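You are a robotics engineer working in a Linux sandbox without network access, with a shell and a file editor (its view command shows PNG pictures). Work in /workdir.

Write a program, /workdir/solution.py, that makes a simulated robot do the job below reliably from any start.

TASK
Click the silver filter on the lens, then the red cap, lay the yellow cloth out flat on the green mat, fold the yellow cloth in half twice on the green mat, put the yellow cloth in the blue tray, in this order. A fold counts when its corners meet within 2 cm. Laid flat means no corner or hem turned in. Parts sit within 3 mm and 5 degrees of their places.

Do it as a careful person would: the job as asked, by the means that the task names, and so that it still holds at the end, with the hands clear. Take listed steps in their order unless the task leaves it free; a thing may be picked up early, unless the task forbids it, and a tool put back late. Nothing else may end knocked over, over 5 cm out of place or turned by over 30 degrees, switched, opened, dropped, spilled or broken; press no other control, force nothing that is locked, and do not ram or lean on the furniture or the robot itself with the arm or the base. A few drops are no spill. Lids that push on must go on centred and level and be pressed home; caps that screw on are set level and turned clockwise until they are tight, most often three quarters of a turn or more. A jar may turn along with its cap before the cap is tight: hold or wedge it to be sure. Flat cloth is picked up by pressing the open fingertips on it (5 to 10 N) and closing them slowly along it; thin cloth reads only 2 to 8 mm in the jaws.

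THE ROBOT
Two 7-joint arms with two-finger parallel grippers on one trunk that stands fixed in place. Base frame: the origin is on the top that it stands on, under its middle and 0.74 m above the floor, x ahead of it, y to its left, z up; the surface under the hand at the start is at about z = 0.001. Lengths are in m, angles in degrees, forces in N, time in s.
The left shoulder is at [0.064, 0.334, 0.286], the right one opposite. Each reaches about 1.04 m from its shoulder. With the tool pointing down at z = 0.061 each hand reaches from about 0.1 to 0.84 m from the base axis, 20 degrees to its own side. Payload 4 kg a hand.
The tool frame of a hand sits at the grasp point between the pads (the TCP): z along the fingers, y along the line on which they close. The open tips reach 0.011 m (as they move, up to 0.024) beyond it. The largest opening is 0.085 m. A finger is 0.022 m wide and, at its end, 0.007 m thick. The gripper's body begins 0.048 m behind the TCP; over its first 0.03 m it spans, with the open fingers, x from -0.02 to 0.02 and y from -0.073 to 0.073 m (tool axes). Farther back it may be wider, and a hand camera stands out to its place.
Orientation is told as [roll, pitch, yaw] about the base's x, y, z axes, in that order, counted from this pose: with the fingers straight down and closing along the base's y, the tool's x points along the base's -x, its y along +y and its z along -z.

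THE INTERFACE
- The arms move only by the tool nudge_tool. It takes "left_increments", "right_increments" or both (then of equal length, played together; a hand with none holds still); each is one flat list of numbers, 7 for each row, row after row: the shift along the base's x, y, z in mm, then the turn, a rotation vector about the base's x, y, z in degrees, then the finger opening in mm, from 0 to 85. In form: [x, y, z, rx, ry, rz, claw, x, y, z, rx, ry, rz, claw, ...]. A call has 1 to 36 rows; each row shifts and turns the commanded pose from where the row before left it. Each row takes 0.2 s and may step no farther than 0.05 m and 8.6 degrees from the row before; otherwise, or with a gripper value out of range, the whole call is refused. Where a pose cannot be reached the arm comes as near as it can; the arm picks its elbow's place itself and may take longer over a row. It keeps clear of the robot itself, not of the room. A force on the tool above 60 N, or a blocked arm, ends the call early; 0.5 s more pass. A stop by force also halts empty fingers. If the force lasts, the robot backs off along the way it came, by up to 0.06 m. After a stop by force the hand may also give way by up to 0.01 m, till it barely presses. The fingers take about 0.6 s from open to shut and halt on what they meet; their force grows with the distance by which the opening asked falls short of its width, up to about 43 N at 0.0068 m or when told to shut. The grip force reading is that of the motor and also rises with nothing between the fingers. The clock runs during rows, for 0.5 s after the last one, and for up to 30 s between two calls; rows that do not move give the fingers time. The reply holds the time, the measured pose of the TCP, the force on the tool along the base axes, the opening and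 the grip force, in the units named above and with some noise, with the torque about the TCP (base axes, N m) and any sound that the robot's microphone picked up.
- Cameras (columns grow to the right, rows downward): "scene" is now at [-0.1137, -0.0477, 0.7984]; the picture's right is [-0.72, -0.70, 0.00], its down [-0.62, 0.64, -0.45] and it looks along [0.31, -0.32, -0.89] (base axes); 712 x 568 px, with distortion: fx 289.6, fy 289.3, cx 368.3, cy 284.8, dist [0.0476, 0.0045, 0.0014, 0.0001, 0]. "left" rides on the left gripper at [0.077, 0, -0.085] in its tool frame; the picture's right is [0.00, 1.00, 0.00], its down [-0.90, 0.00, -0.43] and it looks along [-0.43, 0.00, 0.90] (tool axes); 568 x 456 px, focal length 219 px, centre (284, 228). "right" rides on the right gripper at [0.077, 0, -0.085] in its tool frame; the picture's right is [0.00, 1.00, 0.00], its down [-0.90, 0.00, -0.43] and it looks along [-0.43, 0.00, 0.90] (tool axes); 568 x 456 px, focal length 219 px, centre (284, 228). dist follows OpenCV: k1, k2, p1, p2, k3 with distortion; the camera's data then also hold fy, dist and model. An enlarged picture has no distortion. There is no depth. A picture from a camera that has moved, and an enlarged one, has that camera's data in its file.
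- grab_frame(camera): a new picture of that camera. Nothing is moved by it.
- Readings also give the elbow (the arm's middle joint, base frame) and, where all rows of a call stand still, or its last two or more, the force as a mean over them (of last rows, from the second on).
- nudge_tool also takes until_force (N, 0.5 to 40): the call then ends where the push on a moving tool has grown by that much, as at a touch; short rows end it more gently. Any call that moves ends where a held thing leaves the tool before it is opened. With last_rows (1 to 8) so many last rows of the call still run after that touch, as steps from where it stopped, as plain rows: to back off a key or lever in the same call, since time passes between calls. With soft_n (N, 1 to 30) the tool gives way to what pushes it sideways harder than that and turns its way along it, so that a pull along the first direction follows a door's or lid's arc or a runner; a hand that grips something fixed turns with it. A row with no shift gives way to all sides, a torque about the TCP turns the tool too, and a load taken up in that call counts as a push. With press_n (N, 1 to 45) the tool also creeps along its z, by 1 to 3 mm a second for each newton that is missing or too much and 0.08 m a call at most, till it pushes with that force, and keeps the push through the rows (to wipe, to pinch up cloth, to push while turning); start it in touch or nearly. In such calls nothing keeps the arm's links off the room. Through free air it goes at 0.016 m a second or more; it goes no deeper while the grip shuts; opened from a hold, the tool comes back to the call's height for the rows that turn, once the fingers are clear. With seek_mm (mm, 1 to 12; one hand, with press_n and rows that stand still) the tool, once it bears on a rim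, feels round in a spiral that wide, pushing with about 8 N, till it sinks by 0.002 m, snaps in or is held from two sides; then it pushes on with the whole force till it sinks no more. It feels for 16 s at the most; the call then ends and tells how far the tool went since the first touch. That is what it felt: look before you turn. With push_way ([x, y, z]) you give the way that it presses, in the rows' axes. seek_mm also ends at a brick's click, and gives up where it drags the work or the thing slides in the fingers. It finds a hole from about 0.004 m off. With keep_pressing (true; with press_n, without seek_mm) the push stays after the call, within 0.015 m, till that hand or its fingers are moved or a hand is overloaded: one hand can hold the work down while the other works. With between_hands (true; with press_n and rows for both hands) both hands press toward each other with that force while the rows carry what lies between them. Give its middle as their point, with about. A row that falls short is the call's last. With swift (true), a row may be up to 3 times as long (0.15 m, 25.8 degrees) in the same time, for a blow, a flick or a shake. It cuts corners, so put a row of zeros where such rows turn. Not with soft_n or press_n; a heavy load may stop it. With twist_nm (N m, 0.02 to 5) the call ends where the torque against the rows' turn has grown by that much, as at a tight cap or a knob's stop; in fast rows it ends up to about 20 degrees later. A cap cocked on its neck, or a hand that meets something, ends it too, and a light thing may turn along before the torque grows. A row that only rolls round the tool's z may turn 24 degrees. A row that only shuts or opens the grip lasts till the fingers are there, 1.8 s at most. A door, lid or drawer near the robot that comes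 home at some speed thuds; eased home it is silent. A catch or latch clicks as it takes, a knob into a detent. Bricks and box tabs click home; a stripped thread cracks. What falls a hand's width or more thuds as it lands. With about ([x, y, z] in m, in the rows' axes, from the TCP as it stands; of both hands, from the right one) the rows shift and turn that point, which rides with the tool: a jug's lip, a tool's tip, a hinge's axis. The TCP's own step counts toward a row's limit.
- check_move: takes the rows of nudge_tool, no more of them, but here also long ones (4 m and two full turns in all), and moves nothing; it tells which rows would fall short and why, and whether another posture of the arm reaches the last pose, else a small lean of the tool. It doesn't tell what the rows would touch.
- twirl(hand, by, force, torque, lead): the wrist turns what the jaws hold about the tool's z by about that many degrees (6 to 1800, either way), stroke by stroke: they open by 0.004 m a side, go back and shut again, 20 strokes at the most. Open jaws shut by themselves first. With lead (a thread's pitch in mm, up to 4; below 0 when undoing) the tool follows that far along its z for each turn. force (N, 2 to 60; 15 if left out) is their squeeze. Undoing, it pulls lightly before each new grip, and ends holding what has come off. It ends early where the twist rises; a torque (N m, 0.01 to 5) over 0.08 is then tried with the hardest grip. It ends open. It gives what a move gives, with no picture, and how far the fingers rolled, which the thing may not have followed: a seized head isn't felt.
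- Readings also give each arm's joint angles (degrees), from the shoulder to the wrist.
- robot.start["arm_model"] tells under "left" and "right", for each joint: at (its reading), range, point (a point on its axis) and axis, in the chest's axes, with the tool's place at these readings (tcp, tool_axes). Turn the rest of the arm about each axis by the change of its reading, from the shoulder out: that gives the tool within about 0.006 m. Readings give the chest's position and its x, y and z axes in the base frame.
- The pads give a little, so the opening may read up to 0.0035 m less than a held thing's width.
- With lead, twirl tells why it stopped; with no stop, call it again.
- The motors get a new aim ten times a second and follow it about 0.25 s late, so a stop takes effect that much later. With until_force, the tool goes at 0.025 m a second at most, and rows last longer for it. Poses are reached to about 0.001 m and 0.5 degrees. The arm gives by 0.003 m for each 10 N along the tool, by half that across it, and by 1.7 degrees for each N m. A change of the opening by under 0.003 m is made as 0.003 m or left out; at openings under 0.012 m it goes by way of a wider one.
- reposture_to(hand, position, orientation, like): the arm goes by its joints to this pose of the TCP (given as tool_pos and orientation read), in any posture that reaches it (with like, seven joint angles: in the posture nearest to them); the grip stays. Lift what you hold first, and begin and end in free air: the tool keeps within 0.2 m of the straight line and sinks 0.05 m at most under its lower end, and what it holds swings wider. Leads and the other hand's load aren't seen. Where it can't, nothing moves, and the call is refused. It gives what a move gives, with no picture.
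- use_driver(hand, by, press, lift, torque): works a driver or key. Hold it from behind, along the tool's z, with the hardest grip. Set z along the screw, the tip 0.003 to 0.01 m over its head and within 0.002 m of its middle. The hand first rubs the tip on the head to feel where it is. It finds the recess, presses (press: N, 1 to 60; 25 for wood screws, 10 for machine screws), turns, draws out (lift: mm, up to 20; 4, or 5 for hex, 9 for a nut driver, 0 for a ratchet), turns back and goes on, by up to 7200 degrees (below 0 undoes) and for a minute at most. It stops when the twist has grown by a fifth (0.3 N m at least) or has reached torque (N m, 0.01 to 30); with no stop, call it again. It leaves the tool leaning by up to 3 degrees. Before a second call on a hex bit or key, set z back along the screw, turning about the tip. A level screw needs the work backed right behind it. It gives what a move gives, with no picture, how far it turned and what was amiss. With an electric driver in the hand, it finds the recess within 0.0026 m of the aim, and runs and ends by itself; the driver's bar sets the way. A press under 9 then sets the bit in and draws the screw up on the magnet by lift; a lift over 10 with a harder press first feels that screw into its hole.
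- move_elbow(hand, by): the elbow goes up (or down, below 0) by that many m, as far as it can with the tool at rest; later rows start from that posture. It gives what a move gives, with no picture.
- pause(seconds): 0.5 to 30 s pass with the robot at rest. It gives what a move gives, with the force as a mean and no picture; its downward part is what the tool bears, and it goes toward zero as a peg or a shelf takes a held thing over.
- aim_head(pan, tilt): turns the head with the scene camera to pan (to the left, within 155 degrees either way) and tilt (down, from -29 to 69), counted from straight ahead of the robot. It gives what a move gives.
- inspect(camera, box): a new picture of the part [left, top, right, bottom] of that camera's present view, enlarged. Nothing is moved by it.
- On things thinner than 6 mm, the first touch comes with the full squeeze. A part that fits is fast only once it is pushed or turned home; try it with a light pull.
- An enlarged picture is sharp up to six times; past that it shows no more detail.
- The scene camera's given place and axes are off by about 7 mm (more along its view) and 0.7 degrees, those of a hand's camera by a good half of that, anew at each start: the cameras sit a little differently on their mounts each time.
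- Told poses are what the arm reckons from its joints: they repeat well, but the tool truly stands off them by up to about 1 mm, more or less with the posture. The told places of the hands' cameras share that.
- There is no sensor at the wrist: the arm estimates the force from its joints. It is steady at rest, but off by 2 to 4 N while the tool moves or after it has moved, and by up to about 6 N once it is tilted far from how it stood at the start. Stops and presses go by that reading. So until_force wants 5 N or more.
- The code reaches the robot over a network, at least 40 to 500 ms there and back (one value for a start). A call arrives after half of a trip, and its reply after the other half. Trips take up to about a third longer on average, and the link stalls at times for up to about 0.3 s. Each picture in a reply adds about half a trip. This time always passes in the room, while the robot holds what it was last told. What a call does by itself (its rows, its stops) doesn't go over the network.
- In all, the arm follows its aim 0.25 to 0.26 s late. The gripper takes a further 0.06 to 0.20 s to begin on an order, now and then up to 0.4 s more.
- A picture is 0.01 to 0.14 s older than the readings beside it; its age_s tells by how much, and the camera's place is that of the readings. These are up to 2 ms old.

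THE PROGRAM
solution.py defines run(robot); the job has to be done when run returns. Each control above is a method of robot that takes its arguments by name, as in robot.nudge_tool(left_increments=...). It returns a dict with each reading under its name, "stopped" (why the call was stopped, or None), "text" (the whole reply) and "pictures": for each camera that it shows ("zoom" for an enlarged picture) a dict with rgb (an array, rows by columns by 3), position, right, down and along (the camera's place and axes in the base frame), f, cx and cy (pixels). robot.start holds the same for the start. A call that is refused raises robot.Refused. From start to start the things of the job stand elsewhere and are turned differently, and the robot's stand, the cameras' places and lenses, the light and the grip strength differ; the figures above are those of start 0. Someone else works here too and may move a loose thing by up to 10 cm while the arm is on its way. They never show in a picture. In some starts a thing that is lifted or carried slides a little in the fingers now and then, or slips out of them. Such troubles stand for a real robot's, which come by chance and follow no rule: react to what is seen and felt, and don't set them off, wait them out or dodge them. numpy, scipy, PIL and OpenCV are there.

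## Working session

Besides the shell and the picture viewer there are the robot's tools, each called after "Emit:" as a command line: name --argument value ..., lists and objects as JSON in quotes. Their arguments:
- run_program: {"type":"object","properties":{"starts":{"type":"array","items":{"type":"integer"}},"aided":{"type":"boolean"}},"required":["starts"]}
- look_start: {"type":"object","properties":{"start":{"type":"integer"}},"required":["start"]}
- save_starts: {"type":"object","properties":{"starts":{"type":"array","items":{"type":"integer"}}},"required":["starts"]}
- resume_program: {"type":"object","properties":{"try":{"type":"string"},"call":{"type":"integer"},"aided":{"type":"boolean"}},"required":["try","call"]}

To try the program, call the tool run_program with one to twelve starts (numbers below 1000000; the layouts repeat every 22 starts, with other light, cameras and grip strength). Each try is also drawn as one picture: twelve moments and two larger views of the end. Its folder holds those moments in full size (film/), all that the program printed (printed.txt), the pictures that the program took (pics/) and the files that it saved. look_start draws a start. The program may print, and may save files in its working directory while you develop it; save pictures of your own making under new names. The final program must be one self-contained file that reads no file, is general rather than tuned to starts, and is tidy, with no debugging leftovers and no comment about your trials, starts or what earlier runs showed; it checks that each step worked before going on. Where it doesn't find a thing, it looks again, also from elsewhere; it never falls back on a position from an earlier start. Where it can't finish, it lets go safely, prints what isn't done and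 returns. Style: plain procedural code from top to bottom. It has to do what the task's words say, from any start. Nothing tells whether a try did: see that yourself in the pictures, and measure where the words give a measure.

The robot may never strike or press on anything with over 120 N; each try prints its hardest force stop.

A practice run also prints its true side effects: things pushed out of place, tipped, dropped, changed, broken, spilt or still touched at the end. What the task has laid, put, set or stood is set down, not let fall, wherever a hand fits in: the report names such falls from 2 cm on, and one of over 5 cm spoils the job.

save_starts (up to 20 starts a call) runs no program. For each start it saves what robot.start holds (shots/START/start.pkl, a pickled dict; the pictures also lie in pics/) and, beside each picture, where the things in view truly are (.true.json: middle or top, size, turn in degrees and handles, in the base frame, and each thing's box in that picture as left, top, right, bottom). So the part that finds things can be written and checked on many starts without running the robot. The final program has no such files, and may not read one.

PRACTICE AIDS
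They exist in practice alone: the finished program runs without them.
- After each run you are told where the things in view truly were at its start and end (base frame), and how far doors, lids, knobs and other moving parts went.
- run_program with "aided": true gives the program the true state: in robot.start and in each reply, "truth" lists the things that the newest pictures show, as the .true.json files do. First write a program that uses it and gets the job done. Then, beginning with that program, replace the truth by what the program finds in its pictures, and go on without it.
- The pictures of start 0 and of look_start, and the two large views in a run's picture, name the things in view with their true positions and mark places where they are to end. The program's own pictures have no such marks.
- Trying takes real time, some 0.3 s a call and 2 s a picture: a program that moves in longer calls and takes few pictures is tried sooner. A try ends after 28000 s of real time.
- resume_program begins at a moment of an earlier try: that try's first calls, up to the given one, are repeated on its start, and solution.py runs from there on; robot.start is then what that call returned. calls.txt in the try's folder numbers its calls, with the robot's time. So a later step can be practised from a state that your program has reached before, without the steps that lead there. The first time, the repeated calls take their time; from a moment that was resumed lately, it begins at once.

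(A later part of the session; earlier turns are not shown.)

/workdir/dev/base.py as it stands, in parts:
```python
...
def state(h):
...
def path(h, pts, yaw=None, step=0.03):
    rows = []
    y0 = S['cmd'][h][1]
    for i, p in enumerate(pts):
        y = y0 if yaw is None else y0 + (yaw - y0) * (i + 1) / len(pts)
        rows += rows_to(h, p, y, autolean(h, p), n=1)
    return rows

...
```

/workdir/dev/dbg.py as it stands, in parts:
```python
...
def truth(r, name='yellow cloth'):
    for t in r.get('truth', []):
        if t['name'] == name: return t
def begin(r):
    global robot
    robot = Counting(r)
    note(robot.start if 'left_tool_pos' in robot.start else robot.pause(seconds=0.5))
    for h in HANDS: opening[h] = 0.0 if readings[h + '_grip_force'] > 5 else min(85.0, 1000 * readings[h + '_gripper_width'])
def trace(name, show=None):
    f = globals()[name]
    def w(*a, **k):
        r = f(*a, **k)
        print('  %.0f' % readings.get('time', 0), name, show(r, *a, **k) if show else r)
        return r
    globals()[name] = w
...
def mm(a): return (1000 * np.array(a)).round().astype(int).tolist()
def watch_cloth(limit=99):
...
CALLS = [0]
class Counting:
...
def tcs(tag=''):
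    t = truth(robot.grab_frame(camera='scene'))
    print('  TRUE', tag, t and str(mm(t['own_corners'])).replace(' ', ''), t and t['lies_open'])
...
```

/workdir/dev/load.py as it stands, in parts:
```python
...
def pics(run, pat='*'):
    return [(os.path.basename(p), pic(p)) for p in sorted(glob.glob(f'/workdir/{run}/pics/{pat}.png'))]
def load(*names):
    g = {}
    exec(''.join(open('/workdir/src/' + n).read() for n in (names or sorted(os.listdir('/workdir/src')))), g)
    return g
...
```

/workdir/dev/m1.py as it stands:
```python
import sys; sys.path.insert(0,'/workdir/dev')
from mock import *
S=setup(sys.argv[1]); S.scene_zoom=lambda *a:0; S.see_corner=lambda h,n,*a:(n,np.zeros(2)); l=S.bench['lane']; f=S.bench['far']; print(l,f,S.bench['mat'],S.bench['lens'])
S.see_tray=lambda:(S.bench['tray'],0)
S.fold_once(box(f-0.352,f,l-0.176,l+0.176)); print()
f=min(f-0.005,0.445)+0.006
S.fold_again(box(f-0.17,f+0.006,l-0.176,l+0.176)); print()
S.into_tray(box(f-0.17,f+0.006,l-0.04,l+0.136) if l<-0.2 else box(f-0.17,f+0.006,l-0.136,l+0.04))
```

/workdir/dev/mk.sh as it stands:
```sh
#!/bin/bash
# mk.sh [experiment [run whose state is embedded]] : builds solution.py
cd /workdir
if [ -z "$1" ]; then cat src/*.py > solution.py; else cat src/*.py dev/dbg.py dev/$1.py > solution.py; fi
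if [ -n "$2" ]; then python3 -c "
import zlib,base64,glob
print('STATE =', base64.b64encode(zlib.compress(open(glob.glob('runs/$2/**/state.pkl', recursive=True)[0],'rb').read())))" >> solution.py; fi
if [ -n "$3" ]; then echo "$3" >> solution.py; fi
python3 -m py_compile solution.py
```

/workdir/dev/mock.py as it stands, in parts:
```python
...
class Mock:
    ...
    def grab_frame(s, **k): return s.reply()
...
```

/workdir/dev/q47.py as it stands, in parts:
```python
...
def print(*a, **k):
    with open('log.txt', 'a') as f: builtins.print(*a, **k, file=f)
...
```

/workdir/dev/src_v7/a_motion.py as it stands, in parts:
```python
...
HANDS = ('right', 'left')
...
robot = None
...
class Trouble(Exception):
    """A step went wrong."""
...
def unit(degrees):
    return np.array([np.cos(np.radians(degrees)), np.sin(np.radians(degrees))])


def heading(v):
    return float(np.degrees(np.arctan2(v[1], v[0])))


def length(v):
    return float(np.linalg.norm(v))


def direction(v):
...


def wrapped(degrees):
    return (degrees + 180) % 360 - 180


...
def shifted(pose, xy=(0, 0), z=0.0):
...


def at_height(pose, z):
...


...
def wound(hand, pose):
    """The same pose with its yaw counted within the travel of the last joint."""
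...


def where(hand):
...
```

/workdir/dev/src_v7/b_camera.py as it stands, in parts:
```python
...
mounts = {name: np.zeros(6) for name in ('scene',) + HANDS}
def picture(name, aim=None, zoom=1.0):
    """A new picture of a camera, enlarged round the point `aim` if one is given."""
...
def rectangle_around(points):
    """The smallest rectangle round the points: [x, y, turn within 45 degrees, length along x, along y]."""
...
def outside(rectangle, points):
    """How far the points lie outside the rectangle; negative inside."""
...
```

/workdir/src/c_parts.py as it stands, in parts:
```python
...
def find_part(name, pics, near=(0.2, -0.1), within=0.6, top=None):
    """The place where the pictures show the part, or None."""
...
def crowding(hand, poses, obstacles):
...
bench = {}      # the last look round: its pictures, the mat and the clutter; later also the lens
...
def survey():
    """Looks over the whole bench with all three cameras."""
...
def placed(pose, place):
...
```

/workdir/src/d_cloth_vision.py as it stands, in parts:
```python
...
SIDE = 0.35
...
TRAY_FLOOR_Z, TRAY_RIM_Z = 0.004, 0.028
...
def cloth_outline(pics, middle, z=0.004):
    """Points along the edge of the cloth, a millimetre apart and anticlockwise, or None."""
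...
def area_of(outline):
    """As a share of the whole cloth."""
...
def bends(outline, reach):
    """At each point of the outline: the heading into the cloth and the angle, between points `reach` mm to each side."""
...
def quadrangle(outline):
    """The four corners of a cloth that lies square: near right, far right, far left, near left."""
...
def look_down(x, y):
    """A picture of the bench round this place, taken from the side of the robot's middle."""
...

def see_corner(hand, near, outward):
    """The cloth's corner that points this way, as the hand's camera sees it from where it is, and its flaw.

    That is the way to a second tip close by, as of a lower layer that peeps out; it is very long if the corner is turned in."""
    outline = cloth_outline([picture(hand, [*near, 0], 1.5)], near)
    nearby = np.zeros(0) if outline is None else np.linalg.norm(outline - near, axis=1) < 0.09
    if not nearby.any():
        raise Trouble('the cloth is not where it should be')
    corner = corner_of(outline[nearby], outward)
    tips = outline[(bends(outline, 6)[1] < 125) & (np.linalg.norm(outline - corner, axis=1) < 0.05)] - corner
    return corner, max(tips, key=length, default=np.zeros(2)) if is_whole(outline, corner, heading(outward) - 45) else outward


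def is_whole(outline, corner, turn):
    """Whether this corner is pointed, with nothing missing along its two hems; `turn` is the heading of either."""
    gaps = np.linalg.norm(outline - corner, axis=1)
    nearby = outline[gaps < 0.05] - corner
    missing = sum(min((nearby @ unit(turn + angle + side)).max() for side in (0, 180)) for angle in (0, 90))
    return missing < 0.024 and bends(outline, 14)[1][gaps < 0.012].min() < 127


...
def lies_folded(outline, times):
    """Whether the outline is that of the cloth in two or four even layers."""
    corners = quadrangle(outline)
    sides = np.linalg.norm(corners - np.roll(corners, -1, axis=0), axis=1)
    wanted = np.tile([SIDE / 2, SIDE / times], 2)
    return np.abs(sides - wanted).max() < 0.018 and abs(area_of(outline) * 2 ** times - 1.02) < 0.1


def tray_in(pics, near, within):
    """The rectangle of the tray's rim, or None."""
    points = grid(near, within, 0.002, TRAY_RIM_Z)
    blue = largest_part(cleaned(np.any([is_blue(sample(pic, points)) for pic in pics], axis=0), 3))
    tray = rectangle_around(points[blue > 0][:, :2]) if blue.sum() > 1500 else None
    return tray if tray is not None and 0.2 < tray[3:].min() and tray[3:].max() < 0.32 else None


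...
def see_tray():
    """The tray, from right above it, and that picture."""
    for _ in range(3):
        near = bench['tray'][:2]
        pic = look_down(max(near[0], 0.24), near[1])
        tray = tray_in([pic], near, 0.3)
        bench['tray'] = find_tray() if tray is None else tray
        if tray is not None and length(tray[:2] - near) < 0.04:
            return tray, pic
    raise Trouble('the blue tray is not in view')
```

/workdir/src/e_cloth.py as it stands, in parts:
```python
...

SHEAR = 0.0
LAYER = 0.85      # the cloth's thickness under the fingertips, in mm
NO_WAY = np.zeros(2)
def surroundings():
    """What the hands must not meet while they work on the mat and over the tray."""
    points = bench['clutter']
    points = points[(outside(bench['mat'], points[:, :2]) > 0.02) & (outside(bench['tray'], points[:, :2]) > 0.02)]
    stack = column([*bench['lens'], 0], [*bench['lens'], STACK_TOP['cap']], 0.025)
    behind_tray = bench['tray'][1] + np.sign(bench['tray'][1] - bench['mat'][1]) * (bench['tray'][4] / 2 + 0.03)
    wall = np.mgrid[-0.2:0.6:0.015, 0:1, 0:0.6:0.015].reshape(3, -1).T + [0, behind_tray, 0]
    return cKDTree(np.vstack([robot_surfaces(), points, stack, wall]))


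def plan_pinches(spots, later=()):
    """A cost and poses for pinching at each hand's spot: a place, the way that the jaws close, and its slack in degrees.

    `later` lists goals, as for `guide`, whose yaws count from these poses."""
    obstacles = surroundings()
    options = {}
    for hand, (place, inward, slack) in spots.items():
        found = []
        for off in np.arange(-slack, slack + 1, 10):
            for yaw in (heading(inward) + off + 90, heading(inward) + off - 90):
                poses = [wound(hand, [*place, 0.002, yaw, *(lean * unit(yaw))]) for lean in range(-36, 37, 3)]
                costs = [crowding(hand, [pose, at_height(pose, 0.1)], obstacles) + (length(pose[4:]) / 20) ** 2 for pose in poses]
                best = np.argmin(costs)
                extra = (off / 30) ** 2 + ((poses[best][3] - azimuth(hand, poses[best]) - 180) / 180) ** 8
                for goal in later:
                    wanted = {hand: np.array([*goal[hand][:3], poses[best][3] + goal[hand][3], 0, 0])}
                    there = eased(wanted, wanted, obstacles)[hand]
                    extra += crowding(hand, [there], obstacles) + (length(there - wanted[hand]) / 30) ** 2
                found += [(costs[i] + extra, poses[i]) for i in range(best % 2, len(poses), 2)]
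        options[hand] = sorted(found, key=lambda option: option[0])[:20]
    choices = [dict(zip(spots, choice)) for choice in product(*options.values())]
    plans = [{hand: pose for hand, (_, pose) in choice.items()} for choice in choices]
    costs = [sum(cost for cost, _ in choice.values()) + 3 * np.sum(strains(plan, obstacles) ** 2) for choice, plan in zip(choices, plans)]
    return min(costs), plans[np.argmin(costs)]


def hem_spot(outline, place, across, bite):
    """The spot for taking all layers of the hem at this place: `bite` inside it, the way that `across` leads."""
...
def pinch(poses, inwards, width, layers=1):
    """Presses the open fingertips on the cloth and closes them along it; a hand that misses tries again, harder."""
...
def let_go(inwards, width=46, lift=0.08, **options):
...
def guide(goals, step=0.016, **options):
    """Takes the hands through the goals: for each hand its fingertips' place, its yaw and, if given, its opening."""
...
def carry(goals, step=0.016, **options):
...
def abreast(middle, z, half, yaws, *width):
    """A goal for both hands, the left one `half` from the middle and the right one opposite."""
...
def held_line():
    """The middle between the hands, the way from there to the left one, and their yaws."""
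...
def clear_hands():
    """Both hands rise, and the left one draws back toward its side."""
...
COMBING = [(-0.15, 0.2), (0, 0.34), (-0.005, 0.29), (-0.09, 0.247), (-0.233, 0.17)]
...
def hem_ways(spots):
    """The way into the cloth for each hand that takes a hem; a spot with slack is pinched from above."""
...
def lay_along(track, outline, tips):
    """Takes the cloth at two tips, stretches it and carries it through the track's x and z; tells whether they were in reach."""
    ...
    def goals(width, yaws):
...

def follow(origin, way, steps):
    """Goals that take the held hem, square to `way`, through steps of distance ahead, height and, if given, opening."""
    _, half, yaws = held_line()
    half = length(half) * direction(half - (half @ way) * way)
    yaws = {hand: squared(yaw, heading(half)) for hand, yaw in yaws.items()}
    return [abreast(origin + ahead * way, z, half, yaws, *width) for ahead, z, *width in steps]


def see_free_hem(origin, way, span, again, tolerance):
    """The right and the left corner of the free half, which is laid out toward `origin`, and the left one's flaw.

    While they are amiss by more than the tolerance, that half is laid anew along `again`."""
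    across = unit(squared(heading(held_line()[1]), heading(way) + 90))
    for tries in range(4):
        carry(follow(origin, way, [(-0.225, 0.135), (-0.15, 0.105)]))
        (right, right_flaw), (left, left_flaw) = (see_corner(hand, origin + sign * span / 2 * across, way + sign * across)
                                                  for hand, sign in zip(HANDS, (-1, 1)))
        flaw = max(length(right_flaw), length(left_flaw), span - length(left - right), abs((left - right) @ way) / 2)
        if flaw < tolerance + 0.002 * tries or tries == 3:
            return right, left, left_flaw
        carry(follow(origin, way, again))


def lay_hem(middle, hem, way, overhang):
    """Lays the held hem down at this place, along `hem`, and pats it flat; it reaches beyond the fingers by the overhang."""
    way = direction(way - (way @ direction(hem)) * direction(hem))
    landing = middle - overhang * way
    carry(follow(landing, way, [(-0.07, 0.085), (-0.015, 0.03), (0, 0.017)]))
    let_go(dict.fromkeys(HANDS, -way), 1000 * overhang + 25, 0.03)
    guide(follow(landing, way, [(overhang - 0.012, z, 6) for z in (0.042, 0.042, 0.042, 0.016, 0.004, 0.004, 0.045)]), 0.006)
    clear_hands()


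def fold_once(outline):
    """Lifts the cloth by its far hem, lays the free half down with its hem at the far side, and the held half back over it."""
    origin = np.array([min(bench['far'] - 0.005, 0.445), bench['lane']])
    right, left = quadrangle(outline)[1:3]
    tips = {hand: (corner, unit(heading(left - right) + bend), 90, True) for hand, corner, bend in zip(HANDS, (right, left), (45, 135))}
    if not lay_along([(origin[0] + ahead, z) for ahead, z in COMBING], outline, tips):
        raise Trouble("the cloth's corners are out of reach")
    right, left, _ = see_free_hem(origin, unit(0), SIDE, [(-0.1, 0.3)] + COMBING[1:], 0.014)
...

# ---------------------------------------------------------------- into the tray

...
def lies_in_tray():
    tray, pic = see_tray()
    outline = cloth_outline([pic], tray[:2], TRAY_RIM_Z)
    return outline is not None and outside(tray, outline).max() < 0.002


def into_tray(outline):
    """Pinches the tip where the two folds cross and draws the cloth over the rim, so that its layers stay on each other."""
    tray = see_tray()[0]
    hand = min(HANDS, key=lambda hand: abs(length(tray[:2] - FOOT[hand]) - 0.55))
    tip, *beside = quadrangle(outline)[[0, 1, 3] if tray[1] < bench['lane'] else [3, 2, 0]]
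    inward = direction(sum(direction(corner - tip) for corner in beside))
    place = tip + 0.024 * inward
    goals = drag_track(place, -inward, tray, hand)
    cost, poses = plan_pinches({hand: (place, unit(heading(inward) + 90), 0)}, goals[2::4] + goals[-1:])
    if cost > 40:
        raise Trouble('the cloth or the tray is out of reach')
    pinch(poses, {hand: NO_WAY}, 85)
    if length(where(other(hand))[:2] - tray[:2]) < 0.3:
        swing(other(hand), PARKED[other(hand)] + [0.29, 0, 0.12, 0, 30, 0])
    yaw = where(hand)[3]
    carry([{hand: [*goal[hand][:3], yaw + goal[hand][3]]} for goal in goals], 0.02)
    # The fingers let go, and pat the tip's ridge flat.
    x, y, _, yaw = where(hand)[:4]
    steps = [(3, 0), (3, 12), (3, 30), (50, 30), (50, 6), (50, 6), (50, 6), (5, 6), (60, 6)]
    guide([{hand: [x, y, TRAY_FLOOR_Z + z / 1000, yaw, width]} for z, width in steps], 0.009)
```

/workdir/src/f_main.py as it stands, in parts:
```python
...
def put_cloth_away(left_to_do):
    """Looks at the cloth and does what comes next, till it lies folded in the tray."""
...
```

View /workdir/my/m.png

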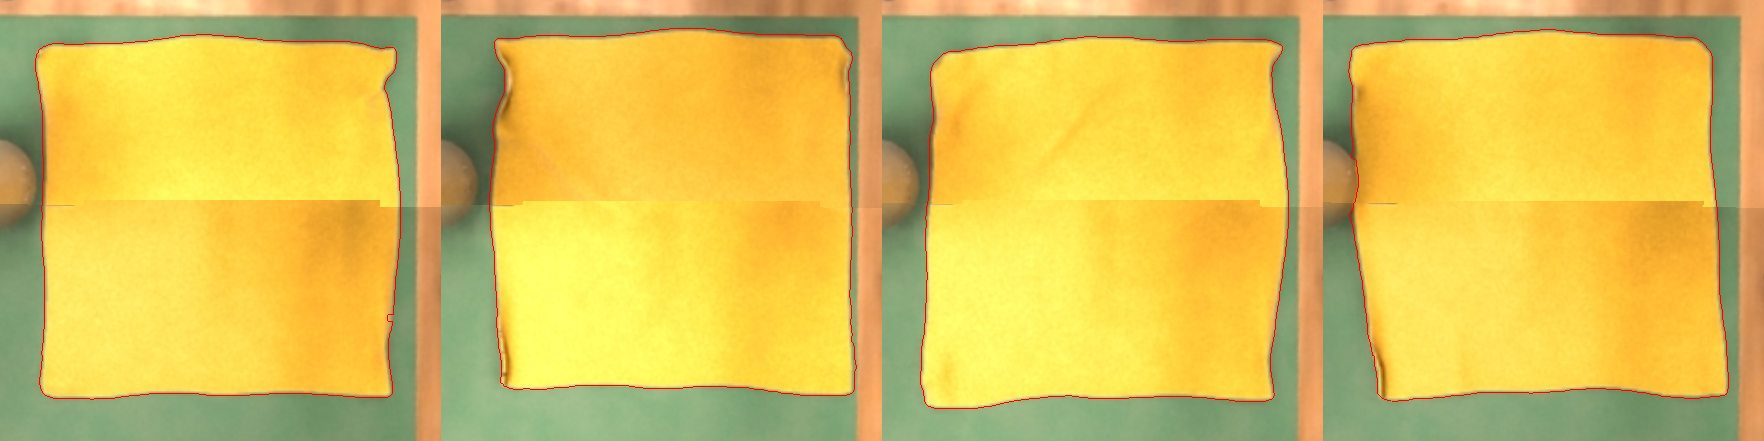

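```bash
cd /workdir; cp -r src dev/src_v8; python3 - <<'E'
import re
p='src/e_cloth.py'; s=open(p).read()
s=s.replace("SHEAR = 0.0\n","")
old=s[s.index("def plan_pinches"):s.index("                best = np.argmin(costs)")]
new='''def plan_pinches(spots, later=(), camera_side=NO_WAY):
    """A cost and poses for pinching at each hand's spot: a place, the way that the jaws close, and its slack in degrees.

    `later` lists goals, as for `guide`, whose yaws count from these poses. The left camera stands out to `camera_side`."""
    obstacles = surroundings()
    options = {}
    for hand, (place, inward, slack) in spots.items():
        found = []
        for off in np.arange(-slack, slack + 1, 10):
            for yaw in (heading(inward) + off + 90, heading(inward) + off - 90):
                if hand == 'left' and unit(yaw) @ camera_side > 0:
                    continue
                poses = [wound(hand, [*place, 0.002, yaw, *(lean * unit(yaw))]) for lean in range(-36, 37, 3)]
                costs = [max(crowding(hand, [shifted(pose, -back * inward)], obstacles) for back in {0, 0 if slack else 0.018})
                         + crowding(hand, [at_height(pose, 0.1)], obstacles) + (length(pose[4:]) / 20) ** 2 for pose in poses]
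'''
s=s.replace(old,new)
a=s.index("def follow("); b=s.index("# ---------------------------------------------------------------- into the tray")
s=s[:a]+'''def follow(origin, way, steps):
    """Goals that take the held hem, square to `way`, through steps of distance ahead and height."""
    _, half, yaws = held_line()
    half = length(half) * direction(half - (half @ way) * way)
    yaws = {hand: yaw + wrapped(4 * (heading(half) - yaw)) / 4 for hand, yaw in yaws.items()}
    return [abreast(origin + ahead * way, z, half, yaws) for ahead, z in steps]


def lay_down(middle, way, inwards):
    """Lays what the hands hold down, with their middle at this place, lets go and pats the ridges that the pinches leave."""
    carry(follow(middle, way, [(-0.07, 0.085), (-0.015, 0.03), (0, 0.016)]))
    poses = {hand: shifted(where(hand), -0.012 * inward) for hand, inward in inwards.items()}
    let_go(inwards, 48, 0.027)
    guide([{hand: [*at_height(pose, z / 1000)[:4], 6] for hand, pose in poses.items()} for z in (40, 40, 40, 16, 4, 4, 45)], 0.006)
    clear_hands()


def fold_once(outline):
    """Lifts the cloth by its far hem, lays the free half down with its hem at the far side, and the held half back over it."""
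    origin, way = np.array([min(bench['far'] - 0.005, 0.445), bench['lane']]), unit(0)
    right, left = quadrangle(outline)[1:3]
    tips = {hand: (corner, unit(heading(left - right) + bend), 90, True) for hand, corner, bend in zip(HANDS, (right, left), (45, 135))}
    if not lay_along([(origin[0] + ahead, z) for ahead, z in COMBING], outline, tips):
        raise Trouble("the cloth's corners are out of reach")
    for tries in range(4):
        carry(follow(origin, way, [(-0.1, 0.3)] * (tries > 0) + COMBING[1:] * (tries > 0) + [(-0.225, 0.135), (-0.15, 0.105)]))
        places = [origin + [0, side * SIDE / 2] for side in (-1, 1)]
        (right, right_flaw), (left, left_flaw) = (see_corner(picture(hand, [*place, 0], 1.5), place, place - origin + SIDE / 2 * way)
                                                  for hand, place in zip(HANDS, places))
        if max(length(right_flaw), length(left_flaw), SIDE - length(left - right), abs((left - right) @ way) / 2) < 0.014 + 0.002 * tries:
            break
    way = unit(heading(left - right) - 90)
    lay_down((right + left) / 2 - 0.024 * way, way, dict.fromkeys(HANDS, -way))


def fold_again(outline):
    """Folds the strip by its end away from the tray. The other end is rolled over on the mat, so that its layers do not part.

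    The right hand takes that end beside the crease, the left one takes both layers from the strip's open side."""
    side = np.sign(bench['lane'] - bench['tray'][1])
    near, far = quadrangle(outline)[[3, 2] if side > 0 else [0, 1]]
    out, hem = unit(rectangle_around(outline)[2]), direction(far - near)
    way = side * unit(heading(out) + 90)
    spots = {'right': hem_spot(outline, near + 0.026 * hem, -side * unit(heading(hem) + 90), 0.046),
             'left': hem_spot(outline, far - 0.03 * way, -out, 0.046)}
    cost, poses = plan_pinches({hand: (place - 0.012 * inward, inward, 0) for hand, (place, inward, _) in spots.items()}, (), way)
    if cost > 40:
        raise Trouble("the cloth's corners are out of reach")
    pinch({hand: placed(pose, spots[hand][0]) for hand, pose in poses.items()}, hem_ways(spots), 54, 2)

    start, way = held_line()[0], side * unit(90)
    origin = np.array([bench['far'] - 0.145, start[1] + side * 0.046])
    rolling = [(0.06, 0.283), (-0.015, 0.285), (-0.1, 0.268), (-0.25, 0.175)]
    carry(follow(start, way, [(-0.025, 0.04)]) + follow(origin, way, [(-0.15, 0.2)] + rolling))
    for tries in range(3):
        carry(follow(origin, way, [(-0.13, 0.33), (-0.1, 0.29)] * (tries > 0) + rolling * (tries > 0) + [(-0.225, 0.135), (-0.145, 0.105)]))
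        pic, end = picture('left'), origin - 0.065 * way + [0.03, 0]
        (right, right_flaw), (left, lower) = (see_corner(pic, end + [x * SIDE / 4, 0], way + [x, 0]) for x in (-1, 1))
        if length(lower) < 0.035 and length(left - right) > SIDE / 2 - 0.03:
            break

    # The corners go midway between those of the two free layers. A lower one that does not show falls a little short.
    aim = left + (lower if 0.005 < length(lower) < 0.05 else -0.008 * way) / 2
    out = unit(np.clip(heading(left - right) + side * 7, -12, 12))
    way = side * unit(heading(out) + 90)
    lay_down(aim - 0.027 * way - (0.038 + length(held_line()[1])) * out, way, {'right': -way, 'left': -out})


'''+s[b:]
s=s.replace('''    tray, pic = see_tray()
    outline = cloth_outline([pic], tray[:2], TRAY_RIM_Z)
    return outline is not None and outside(tray, outline).max() < 0.002
''','''    tray = bench['tray']
    pic = look_down(max(tray[0], 0.24), tray[1])
    outline = cloth_outline([pic], tray[:2], TRAY_RIM_Z)
    return outline is not None and outside(tray, outline).max() < 0.01
''')
s=s.replace("tray = see_tray()[0]","tray = see_tray()")
open(p,'w').write(s)
p='src/d_cloth_vision.py'; s=open(p).read()
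s=s.replace('''def see_corner(hand, near, outward):
    """The cloth's corner that points this way, as the hand's camera sees it from where it is, and its flaw.
''','''def see_corner(pic, near, outward):
    """The cloth's corner that points this way, as the picture shows it near this place, and its flaw.
''').replace("outline = cloth_outline([picture(hand, [*near, 0], 1.5)], near)","outline = cloth_outline([pic], near)")
s=s.replace("if is_whole(outline, corner, heading(outward) - 45) else outward","if is_whole(outline, corner, heading(outward) - 45) else direction(outward)")
s=s.replace("return missing < 0.024 and bends(outline, 14)[1][gaps < 0.012].min() < 127","return missing < (0.024 if bends(outline, 14)[1][gaps < 0.012].min() < 127 else 0.016)")
s=s.replace("    return np.abs(sides - wanted).max() < 0.018 and abs(area_of(outline) * 2 ** times - 1.02) < 0.1","    return np.abs(sides - wanted).max() < 0.01 + 0.009 * times and abs(area_of(outline) * 2 ** times - 1.06) < 0.08 * times")
s=s.replace('"""The tray, from right above it, and that picture."""','"""The tray, from right above it."""').replace('''        pic = look_down(max(near[0], 0.24), near[1])
        tray = tray_in([pic], near, 0.3)''','''        tray = tray_in([look_down(max(near[0], 0.24), near[1])], near, 0.3)''').replace("            return tray, pic","            return tray")
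open(p,'w').write(s)
E
dev/mk.sh; cat > dev/t31.py <<'E'
import sys; sys.path.insert(0,'/workdir/dev')
from load import *
import pickle,re,os,time
g=load(); globals().update(g)
b,m=pickle.load(open('runs/118_start11/state.pkl','rb')); mounts.update(m); bench.update(b)
p=dict(pic('runs/141_start11/pics/164_left.png'),name='left'); way=unit(90)
for x in (-1,1): print(see_corner(p,np.array([0.39+x*0.087,-0.28]),way+[x,0]))
for st in (11,4,12,1,20,17,21):
    run='runs/118_start%d'%st
    b,m=pickle.load(open(run+'/state.pkl','rb')); mounts.update(m); bench.update(b)
    P=[dict(p,name=n[4:-4]) for n,p in pics(run) if n[4:-4] in ('right','left') and not n.startswith('000')]
    pairs=[(a,c) for a,c in zip(P,P[1:]) if abs(a['position'][1]-b['lane']-0.125)<0.03 and abs(c['position'][1]-b['lane']+0.095)<0.03 and abs(a['position'][0]-0.3)<0.02]
    outline=cloth_outline(pairs[-2],(0.3,b['lane']))
    side = np.sign(bench['lane'] - bench['tray'][1])
    near, far = quadrangle(outline)[[3, 2] if side > 0 else [0, 1]]
    out, hem = unit(rectangle_around(outline)[2]), direction(far - near)
    way = side * unit(heading(out) + 90)
    spots = {'right': hem_spot(outline, near + 0.026 * hem, -side * unit(heading(hem) + 90), 0.046),
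             'left': hem_spot(outline, far - 0.03 * way, -out, 0.046)}
    t=time.time()
    cost, poses = plan_pinches({hand: (place - 0.012 * inward, inward, 0) for hand, (place, inward, _) in spots.items()}, (), way)
    print(st,near.round(3),far.round(3),b['lens'].round(3),round(heading(out)),round(heading(hem)),'a%.3f'%area_of(outline),round(cost,1),[np.round(p*[1000,1000,1000,1,1,1]).astype(int).tolist() for p in poses.values()],round(time.time()-t,2))
E
python3 dev/t31.py
```

```text
(array([ 0.29924978, -0.309     ]), array([-0.00024978, -0.00075022]))
(array([ 0.48244008, -0.29944008]), array([-0.00181771,  0.00044008]))
11 [ 0.277 -0.209] [ 0.449 -0.224] [ 0.291 -0.137] 1 -5 a0.509 7.7 [[300, -243, 2, 355, -3, 0], [413, -255, 2, 271, 0, -30]] 0.39
4 [ 0.283 -0.192] [ 0.453 -0.212] [ 0.032 -0.119] -1 -7 a0.508 4.1 [[305, -227, 2, 353, 0, 0], [420, -241, 2, 269, -1, -30]] 0.33
12 [ 0.286 -0.146] [ 0.456 -0.165] [ 0.211 -0.023] -3 -6 a0.516 2.2 [[308, -182, 2, 354, 6, -1], [423, -193, 2, 267, -1, -18]] 0.33
1 [ 0.279 -0.199] [ 0.448 -0.22 ] [ 0.279 -0.127] -1 -7 a0.519 6.2 [[301, -234, 2, 353, -3, 0], [413, -249, 2, 269, -1, -30]] 0.34
20 [ 0.277 -0.184] [ 0.448 -0.197] [ 0.354 -0.101] 1 -5 a0.518 4.7 [[300, -218, 2, 355, 0, 0], [418, -228, 2, 271, 0, -18]] 0.33
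17 [ 0.287 -0.184] [ 0.458 -0.205] [ 0.315 -0.113] -2 -7 a0.518 6.5 [[309, -221, 2, 353, 3, 0], [419, -234, 2, 268, -1, -24]] 0.35
21 [ 0.249 -0.177] [ 0.424 -0.147] [ 0.223 -0.413] 4 10 a0.515 1.7 [[269, -142, 2, 370, 0, 0], [389, -119, 2, 94, 1, -18]] 0.37
```

```bash
cd /workdir; python3 - <<'E'
p='src/e_cloth.py'; s=open(p).read()
s=s.replace("bench['far'] - 0.145, start","bench['far'] - 0.155, start").replace("(-0.145, 0.105)","(-0.14, 0.105)").replace("origin - 0.065 * way + [0.03, 0]","origin - 0.065 * way + [0.04, 0]")
s=s.replace("np.clip(heading(left - right) + side * 7, -12, 12)","np.clip(heading(left - right), -10, 10)")
open(p,'w').write(s)
E
cat > dev/q50.py <<'E'
import builtins, sys
def print(*a, **k):
    with open('log.txt', 'a') as f: builtins.print(*a, **k, file=f)
G = {}
def corners():
    t = truth(robot.grab_frame(camera='scene')); return t and np.array(t['own_corners'])
def rel(c, o): return '%d,%d' % (1000 * (c[:2] - o[:2]) @ G['way'], 1000 * (c[0] - o[0])) + (',%d' % (1000 * c[2]))
def stage(tag):
    C = corners()
    if C is None or 'idx' not in G: return print('  S', tag, None)
    Tf, Bf, Bh, Th = C[G['idx']]; h = where('left')
    if tag == 'strip': print('  S strip f', rel(Tf, Bf), 'h', rel(Th, Bh))
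    elif tag == 'grip': print('  S grip T', rel(Th, h), 'B', rel(Bh, h))
    elif tag in ('J1', 'J2'): print('  S', tag, rel(Tf, Bf), '@' + rel(Bf, G['origin']))
    elif tag == 'seen': print('  S seen Tf', rel(Tf, G['left']), 'Bf', rel(Bf, G['left']))
    else: print('  S', tag, 'Tf', rel(Tf, G['aim']), 'Bf', rel(Bf, G['aim']), 'Bh', rel(Bh, G['aim']), 'Th', rel(Th, G['aim']))
_carry = carry
def carry(goals, *a, **k):
    f = sys._getframe(1); L = f.f_locals
    if f.f_code.co_name == 'fold_again' and 'tries' not in L:
        G.update(origin=L['origin'], way=L['way']); stage('grip')
        _carry(goals[:3]); stage('J1'); _carry(goals[3:]); stage('J2')
    else: _carry(goals, *a, **k)
_hover = hover
def hover(poses):
    f = sys._getframe(3); L = f.f_locals
    if f.f_code.co_name == 'fold_again':
        C = corners(); G.update(way=L['way'])
        if C is not None and 'T' in G:
            key = lambda i: C[i, :2] @ L['way']; T = sorted(G['T'], key=key); B = sorted(set(range(4)) - set(T), key=key)
            G['idx'] = [T[0], B[0], B[1], T[1]]; stage('strip')
    _hover(poses)
_lay_down = lay_down
def lay_down(*a):
    f = sys._getframe(1); L = f.f_locals
    if f.f_code.co_name == 'fold_once':
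        C = corners()
        if C is not None: G['T'] = list(np.argsort(C[:, 2])[2:])
        G.pop('aim', None)
    else: G.update(aim=L['aim'], left=L['left']); stage('seen'); print('  S hem', round(heading(L['left'] - L['right'])), mm(L['lower']) if length(L['lower']) < 0.1 else 'X')
    _lay_down(*a)
_clear = clear_hands
def clear_hands():
    if sys._getframe(1).f_code.co_name == 'lay_down' and 'aim' in G: stage('patted'); picture('left', [*G['aim'], 0], 2)
    _clear()
_see_corner = see_corner
def see_corner(pic, near, outward):
    c, f = _see_corner(pic, near, outward)
    print('  FLAW', '%d' % (min(1000 * length(f), 99)))
    return c, f
_run = run
def run(r):
    global robot
    watch_cloth(LIMIT); trace('lies_in_tray')
    try:
        if FULL:
            trace('click_on', lambda res, n, *_: n + ' #%d' % CALLS[0]); _run(Counting(r))
        else:
            begin(r); survey(); bench['lens'] = find_part('lens', bench['pics']); put_cloth_away([])
    except KeyError: print('LIMIT')
    tcs('end')
E
cat dev/m1.py > dev/m2.py; sed -i 's/S.see_corner=lambda h,n,\*a/S.see_corner=lambda h,n,*a/; s/(S.bench\[.tray.\],0)/S.bench["tray"]/' dev/m2.py; dev/mk.sh; python3 dev/m2.py 118_start11 | cut -c1-140; python3 dev/m2.py 118_start21 | sed -n '18,45p' | cut -c1-140
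```

```text
-0.39166666666666666 0.4688678857003301 [ 0.22942398 -0.43038613  0.10997088  0.5188878   0.53914638] [ 0.29083333 -0.13666667]
   mock [[459, -540, 72, 90, 0, 0, 48], [459, -244, 72, 90, 0, 0, 48]] strain 0.0
   mock [[459, -540, 3, 90, -1, 0, 44], [459, -244, 3, 90, -1, 0, 44]] strain 0.4
   mock [[437, -540, 5, 90, -3, 0, 0], [437, -244, 5, 90, -3, 0, 0]] strain 0.0
   mock [[437, -540, 80, 90, 0, 0, 0], [437, -244, 80, 90, 0, 0, 0]] strain 0.0
   mock [[304, -538, 209, 90, 0, 0, 0], [304, -246, 209, 90, 0, 0, 0]] strain 0.0
   mock [[426, -538, 322, 90, 0, 0, 0], [426, -246, 323, 90, 7, -11, 0]] strain 0.0
   mock [[355, -538, 247, 90, 0, 0, 0], [355, -246, 247, 90, 1, -1, 0]] strain 0.0
   mock [[212, -538, 170, 90, 0, 0, 0], [212, -246, 170, 90, 0, 0, 0]] strain 0.0
   mock [[295, -538, 105, 90, 0, 0, 0], [295, -246, 105, 90, 0, 0, 0]] strain 0.0
   mock [[421, -538, 16, 90, 0, 0, 0], [421, -246, 16, 90, 0, 0, 0]] strain 0.0
   mock [[445, -538, 13, 90, 0, 0, 48], [445, -246, 13, 90, 0, 0, 48]] strain 0.0
   mock [[445, -538, 40, 90, 0, 0, 48], [445, -246, 40, 90, 0, 0, 48]] strain 0.0
   mock [[433, -538, 10, 90, 0, 0, 6], [433, -246, 10, 90, 0, 0, 6]] strain 0.0
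   mock [[433, -538, 45, 90, 0, 0, 6], [433, -246, 45, 90, 0, 0, 6]] strain 0.0
   mock [[433, -538, 180, 90, 0, 0, 6], [433, -96, 180, 90, 0, 0, 6]] strain 0.0

   mock [[311, -235, 72, 360, -3, 0, 48], [438, -211, 63, 270, 0, -30, 48]] strain 0.0
   mock [[307, -235, 2, 360, -3, -2, 54], [438, -246, 2, 270, -2, -30, 54]] strain 1.0
   mock [[307, -262, 6, 360, -3, -5, 0], [411, -246, 6, 270, -5, -30, 0]] strain 0.6
   mock [[265, -351, 187, 354, 6, -6, 0], [370, -351, 187, 267, -8, -18, 0]] strain 0.3
   mock [[261, -187, 267, 360, 12, 2, 0], [366, -187, 267, 269, -9, -3, 0]] strain 0.1
   mock [[261, -293, 271, 358, 7, -1, 0], [366, -293, 271, 267, -7, -15, 0]] strain 0.6
   mock [[261, -458, 175, 348, 6, -21, 0], [366, -458, 175, 267, -6, -34, 0]] strain 0.5
   mock [[261, -348, 105, 356, 0, -7, 0], [366, -348, 105, 267, -17, -18, 0]] strain 0.5
   mock [[298, -304, 16, 358, -1, -1, 0], [403, -304, 16, 268, -18, -14, 0]] strain 0.4
   mock [[298, -280, 13, 358, -1, -1, 48], [427, -304, 13, 268, -18, -14, 48]] strain 57.1
   mock [[298, -280, 40, 358, 2, -4, 48], [427, -304, 40, 268, -6, -9, 48]] strain 0.2
   mock [[298, -292, 10, 358, 3, -13, 6], [415, -304, 10, 269, -8, -9, 6]] strain 0.3
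   mock [[298, -292, 45, 358, 4, -12, 6], [415, -304, 45, 270, -7, -8, 6]] strain 0.3
   mock [[298, -292, 180, 358, 1, 0, 6], [415, -154, 180, 270, 0, 0, 6]] strain 0.0

   mock [[298, -415, 72, 225, 0, 0, 48], [330, 280, 330, 90, 0, 0, 6]] strain 0.0
   mock [[298, -415, -8, 225, 0, 0, 85], [330, 280, 330, 90, 0, 0, 6]] strain 0.0
   mock [[298, -415, 5, 225, 0, 0, 0], [330, 280, 330, 90, 0, 0, 6]] strain 0.0
   mock [[293, -610, 55, 254, 0, 0, 0], [330, 280, 330, 90, 0, 0, 6]] strain 0.0
   mock [[204, -786, 55, 243, 0, 0, 0], [330, 280, 330, 90, 0, 0, 6]] strain 0.0
   mock [[92, -898, 12, 232, 0, 0, 0], [330, 280, 330, 90, 0, 0, 6]] strain 0.0
   mock [[92, -898, 47, 232, 0, 0, 6], [330, 280, 330, 90, 0, 0, 6]] strain 0.0
   mock [[92, -898, 64, 232, 0, 0, 6], [330, 280, 330, 90, 0, 0, 6]] strain 0.0
   mock [[274, -162, 72, 360, 6, 0, 48], [412, -129, 69, 90, 0, -18, 48]] strain 0.0
   mock [[281, -162, 2, 360, 6, 2, 54], [412, -151, 2, 90, -2, -18, 54]] strain 1.4
   mock [[281, -135, 6, 360, 6, 5, 0], [385, -151, 6, 90, -5, -18, 0]] strain 0.5
   mock [[222, -46, 187, 360, 13, 1, 0], [327, -46, 187, 90, -8, -1, 0]] strain 0.1
   mock [[216, -210, 267, 360, 12, -4, 0], [322, -210, 267, 90, -8, -1, 0]] strain 0.2
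   mock [[216, -103, 271, 360, 13, -1, 0], [322, -103, 271, 90, -8, 1, 0]] strain 0.1
   mock [[216, 61, 175, 360, 13, 0, 0], [322, 61, 175, 90, -8, 0, 0]] strain 0.1
   mock [[216, -49, 105, 360, 13, 0, 0], [322, -49, 105, 90, -8, 0, 0]] strain 0.1
   mock [[253, -93, 16, 360, 13, 0, 0], [358, -93, 16, 90, -8, 0, 0]] strain 0.1
   mock [[253, -117, 13, 360, 13, 0, 48], [382, -93, 13, 90, -8, 0, 48]] strain 0.9
   mock [[253, -117, 40, 360, 6, 1, 48], [382, -93, 40, 90, -4, -1, 48]] strain 0.0
   mock [[253, -105, 10, 360, 9, 3, 6], [370, -93, 10, 89, -5, -2, 6]] strain 0.1
   mock [[253, -105, 45, 360, 9, 3, 6], [370, -93, 45, 89, -5, -2, 6]] strain 0.1
   mock [[253, -105, 180, 360, 0, 0, 6], [370, 57, 180, 89, 0, 0, 6]] strain 0.0

   mock [[272, 18, 72, 315, 0, 0, 48], [330, 280, 330, 90, 0, 0, 6]] strain 0.0
   mock [[272, 18, -8, 315, 0, 0, 85], [330, 280, 330, 90, 0, 0, 6]] strain 0.0
   mock [[272, 18, 5, 315, 0, 0, 0], [330, 280, 330, 90, 0, 0, 6]] strain 0.0
   mock [[208, 159, 51, 303, 0, 0, 0], [620, 280, 450, 90, 30, 0, 6]] strain 0.0
   mock [[242, 316, 55, 272, 0, 0, 0], [620, 280, 450, 90, 30, 0, 6]] strain 0.0
   mock [[360, 410, 12, 241, 5, 15, 0], [620, 280, 450, 90, 30, 0, 6]] strain 0.0
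   mock [[360, 410, 46, 241, 6, 15, 6], [620, 280, 450, 90, 30, 0, 6]] strain 0.0
   mock [[360, 410, 64, 241, 6, 16, 6], [620, 280, 450, 90, 30, 0, 6]] strain 0.0
```

```bash
cd /workdir; dev/mk.sh q50 "" "LIMIT, FULL = 7, False"
```

```text
(no output)
```

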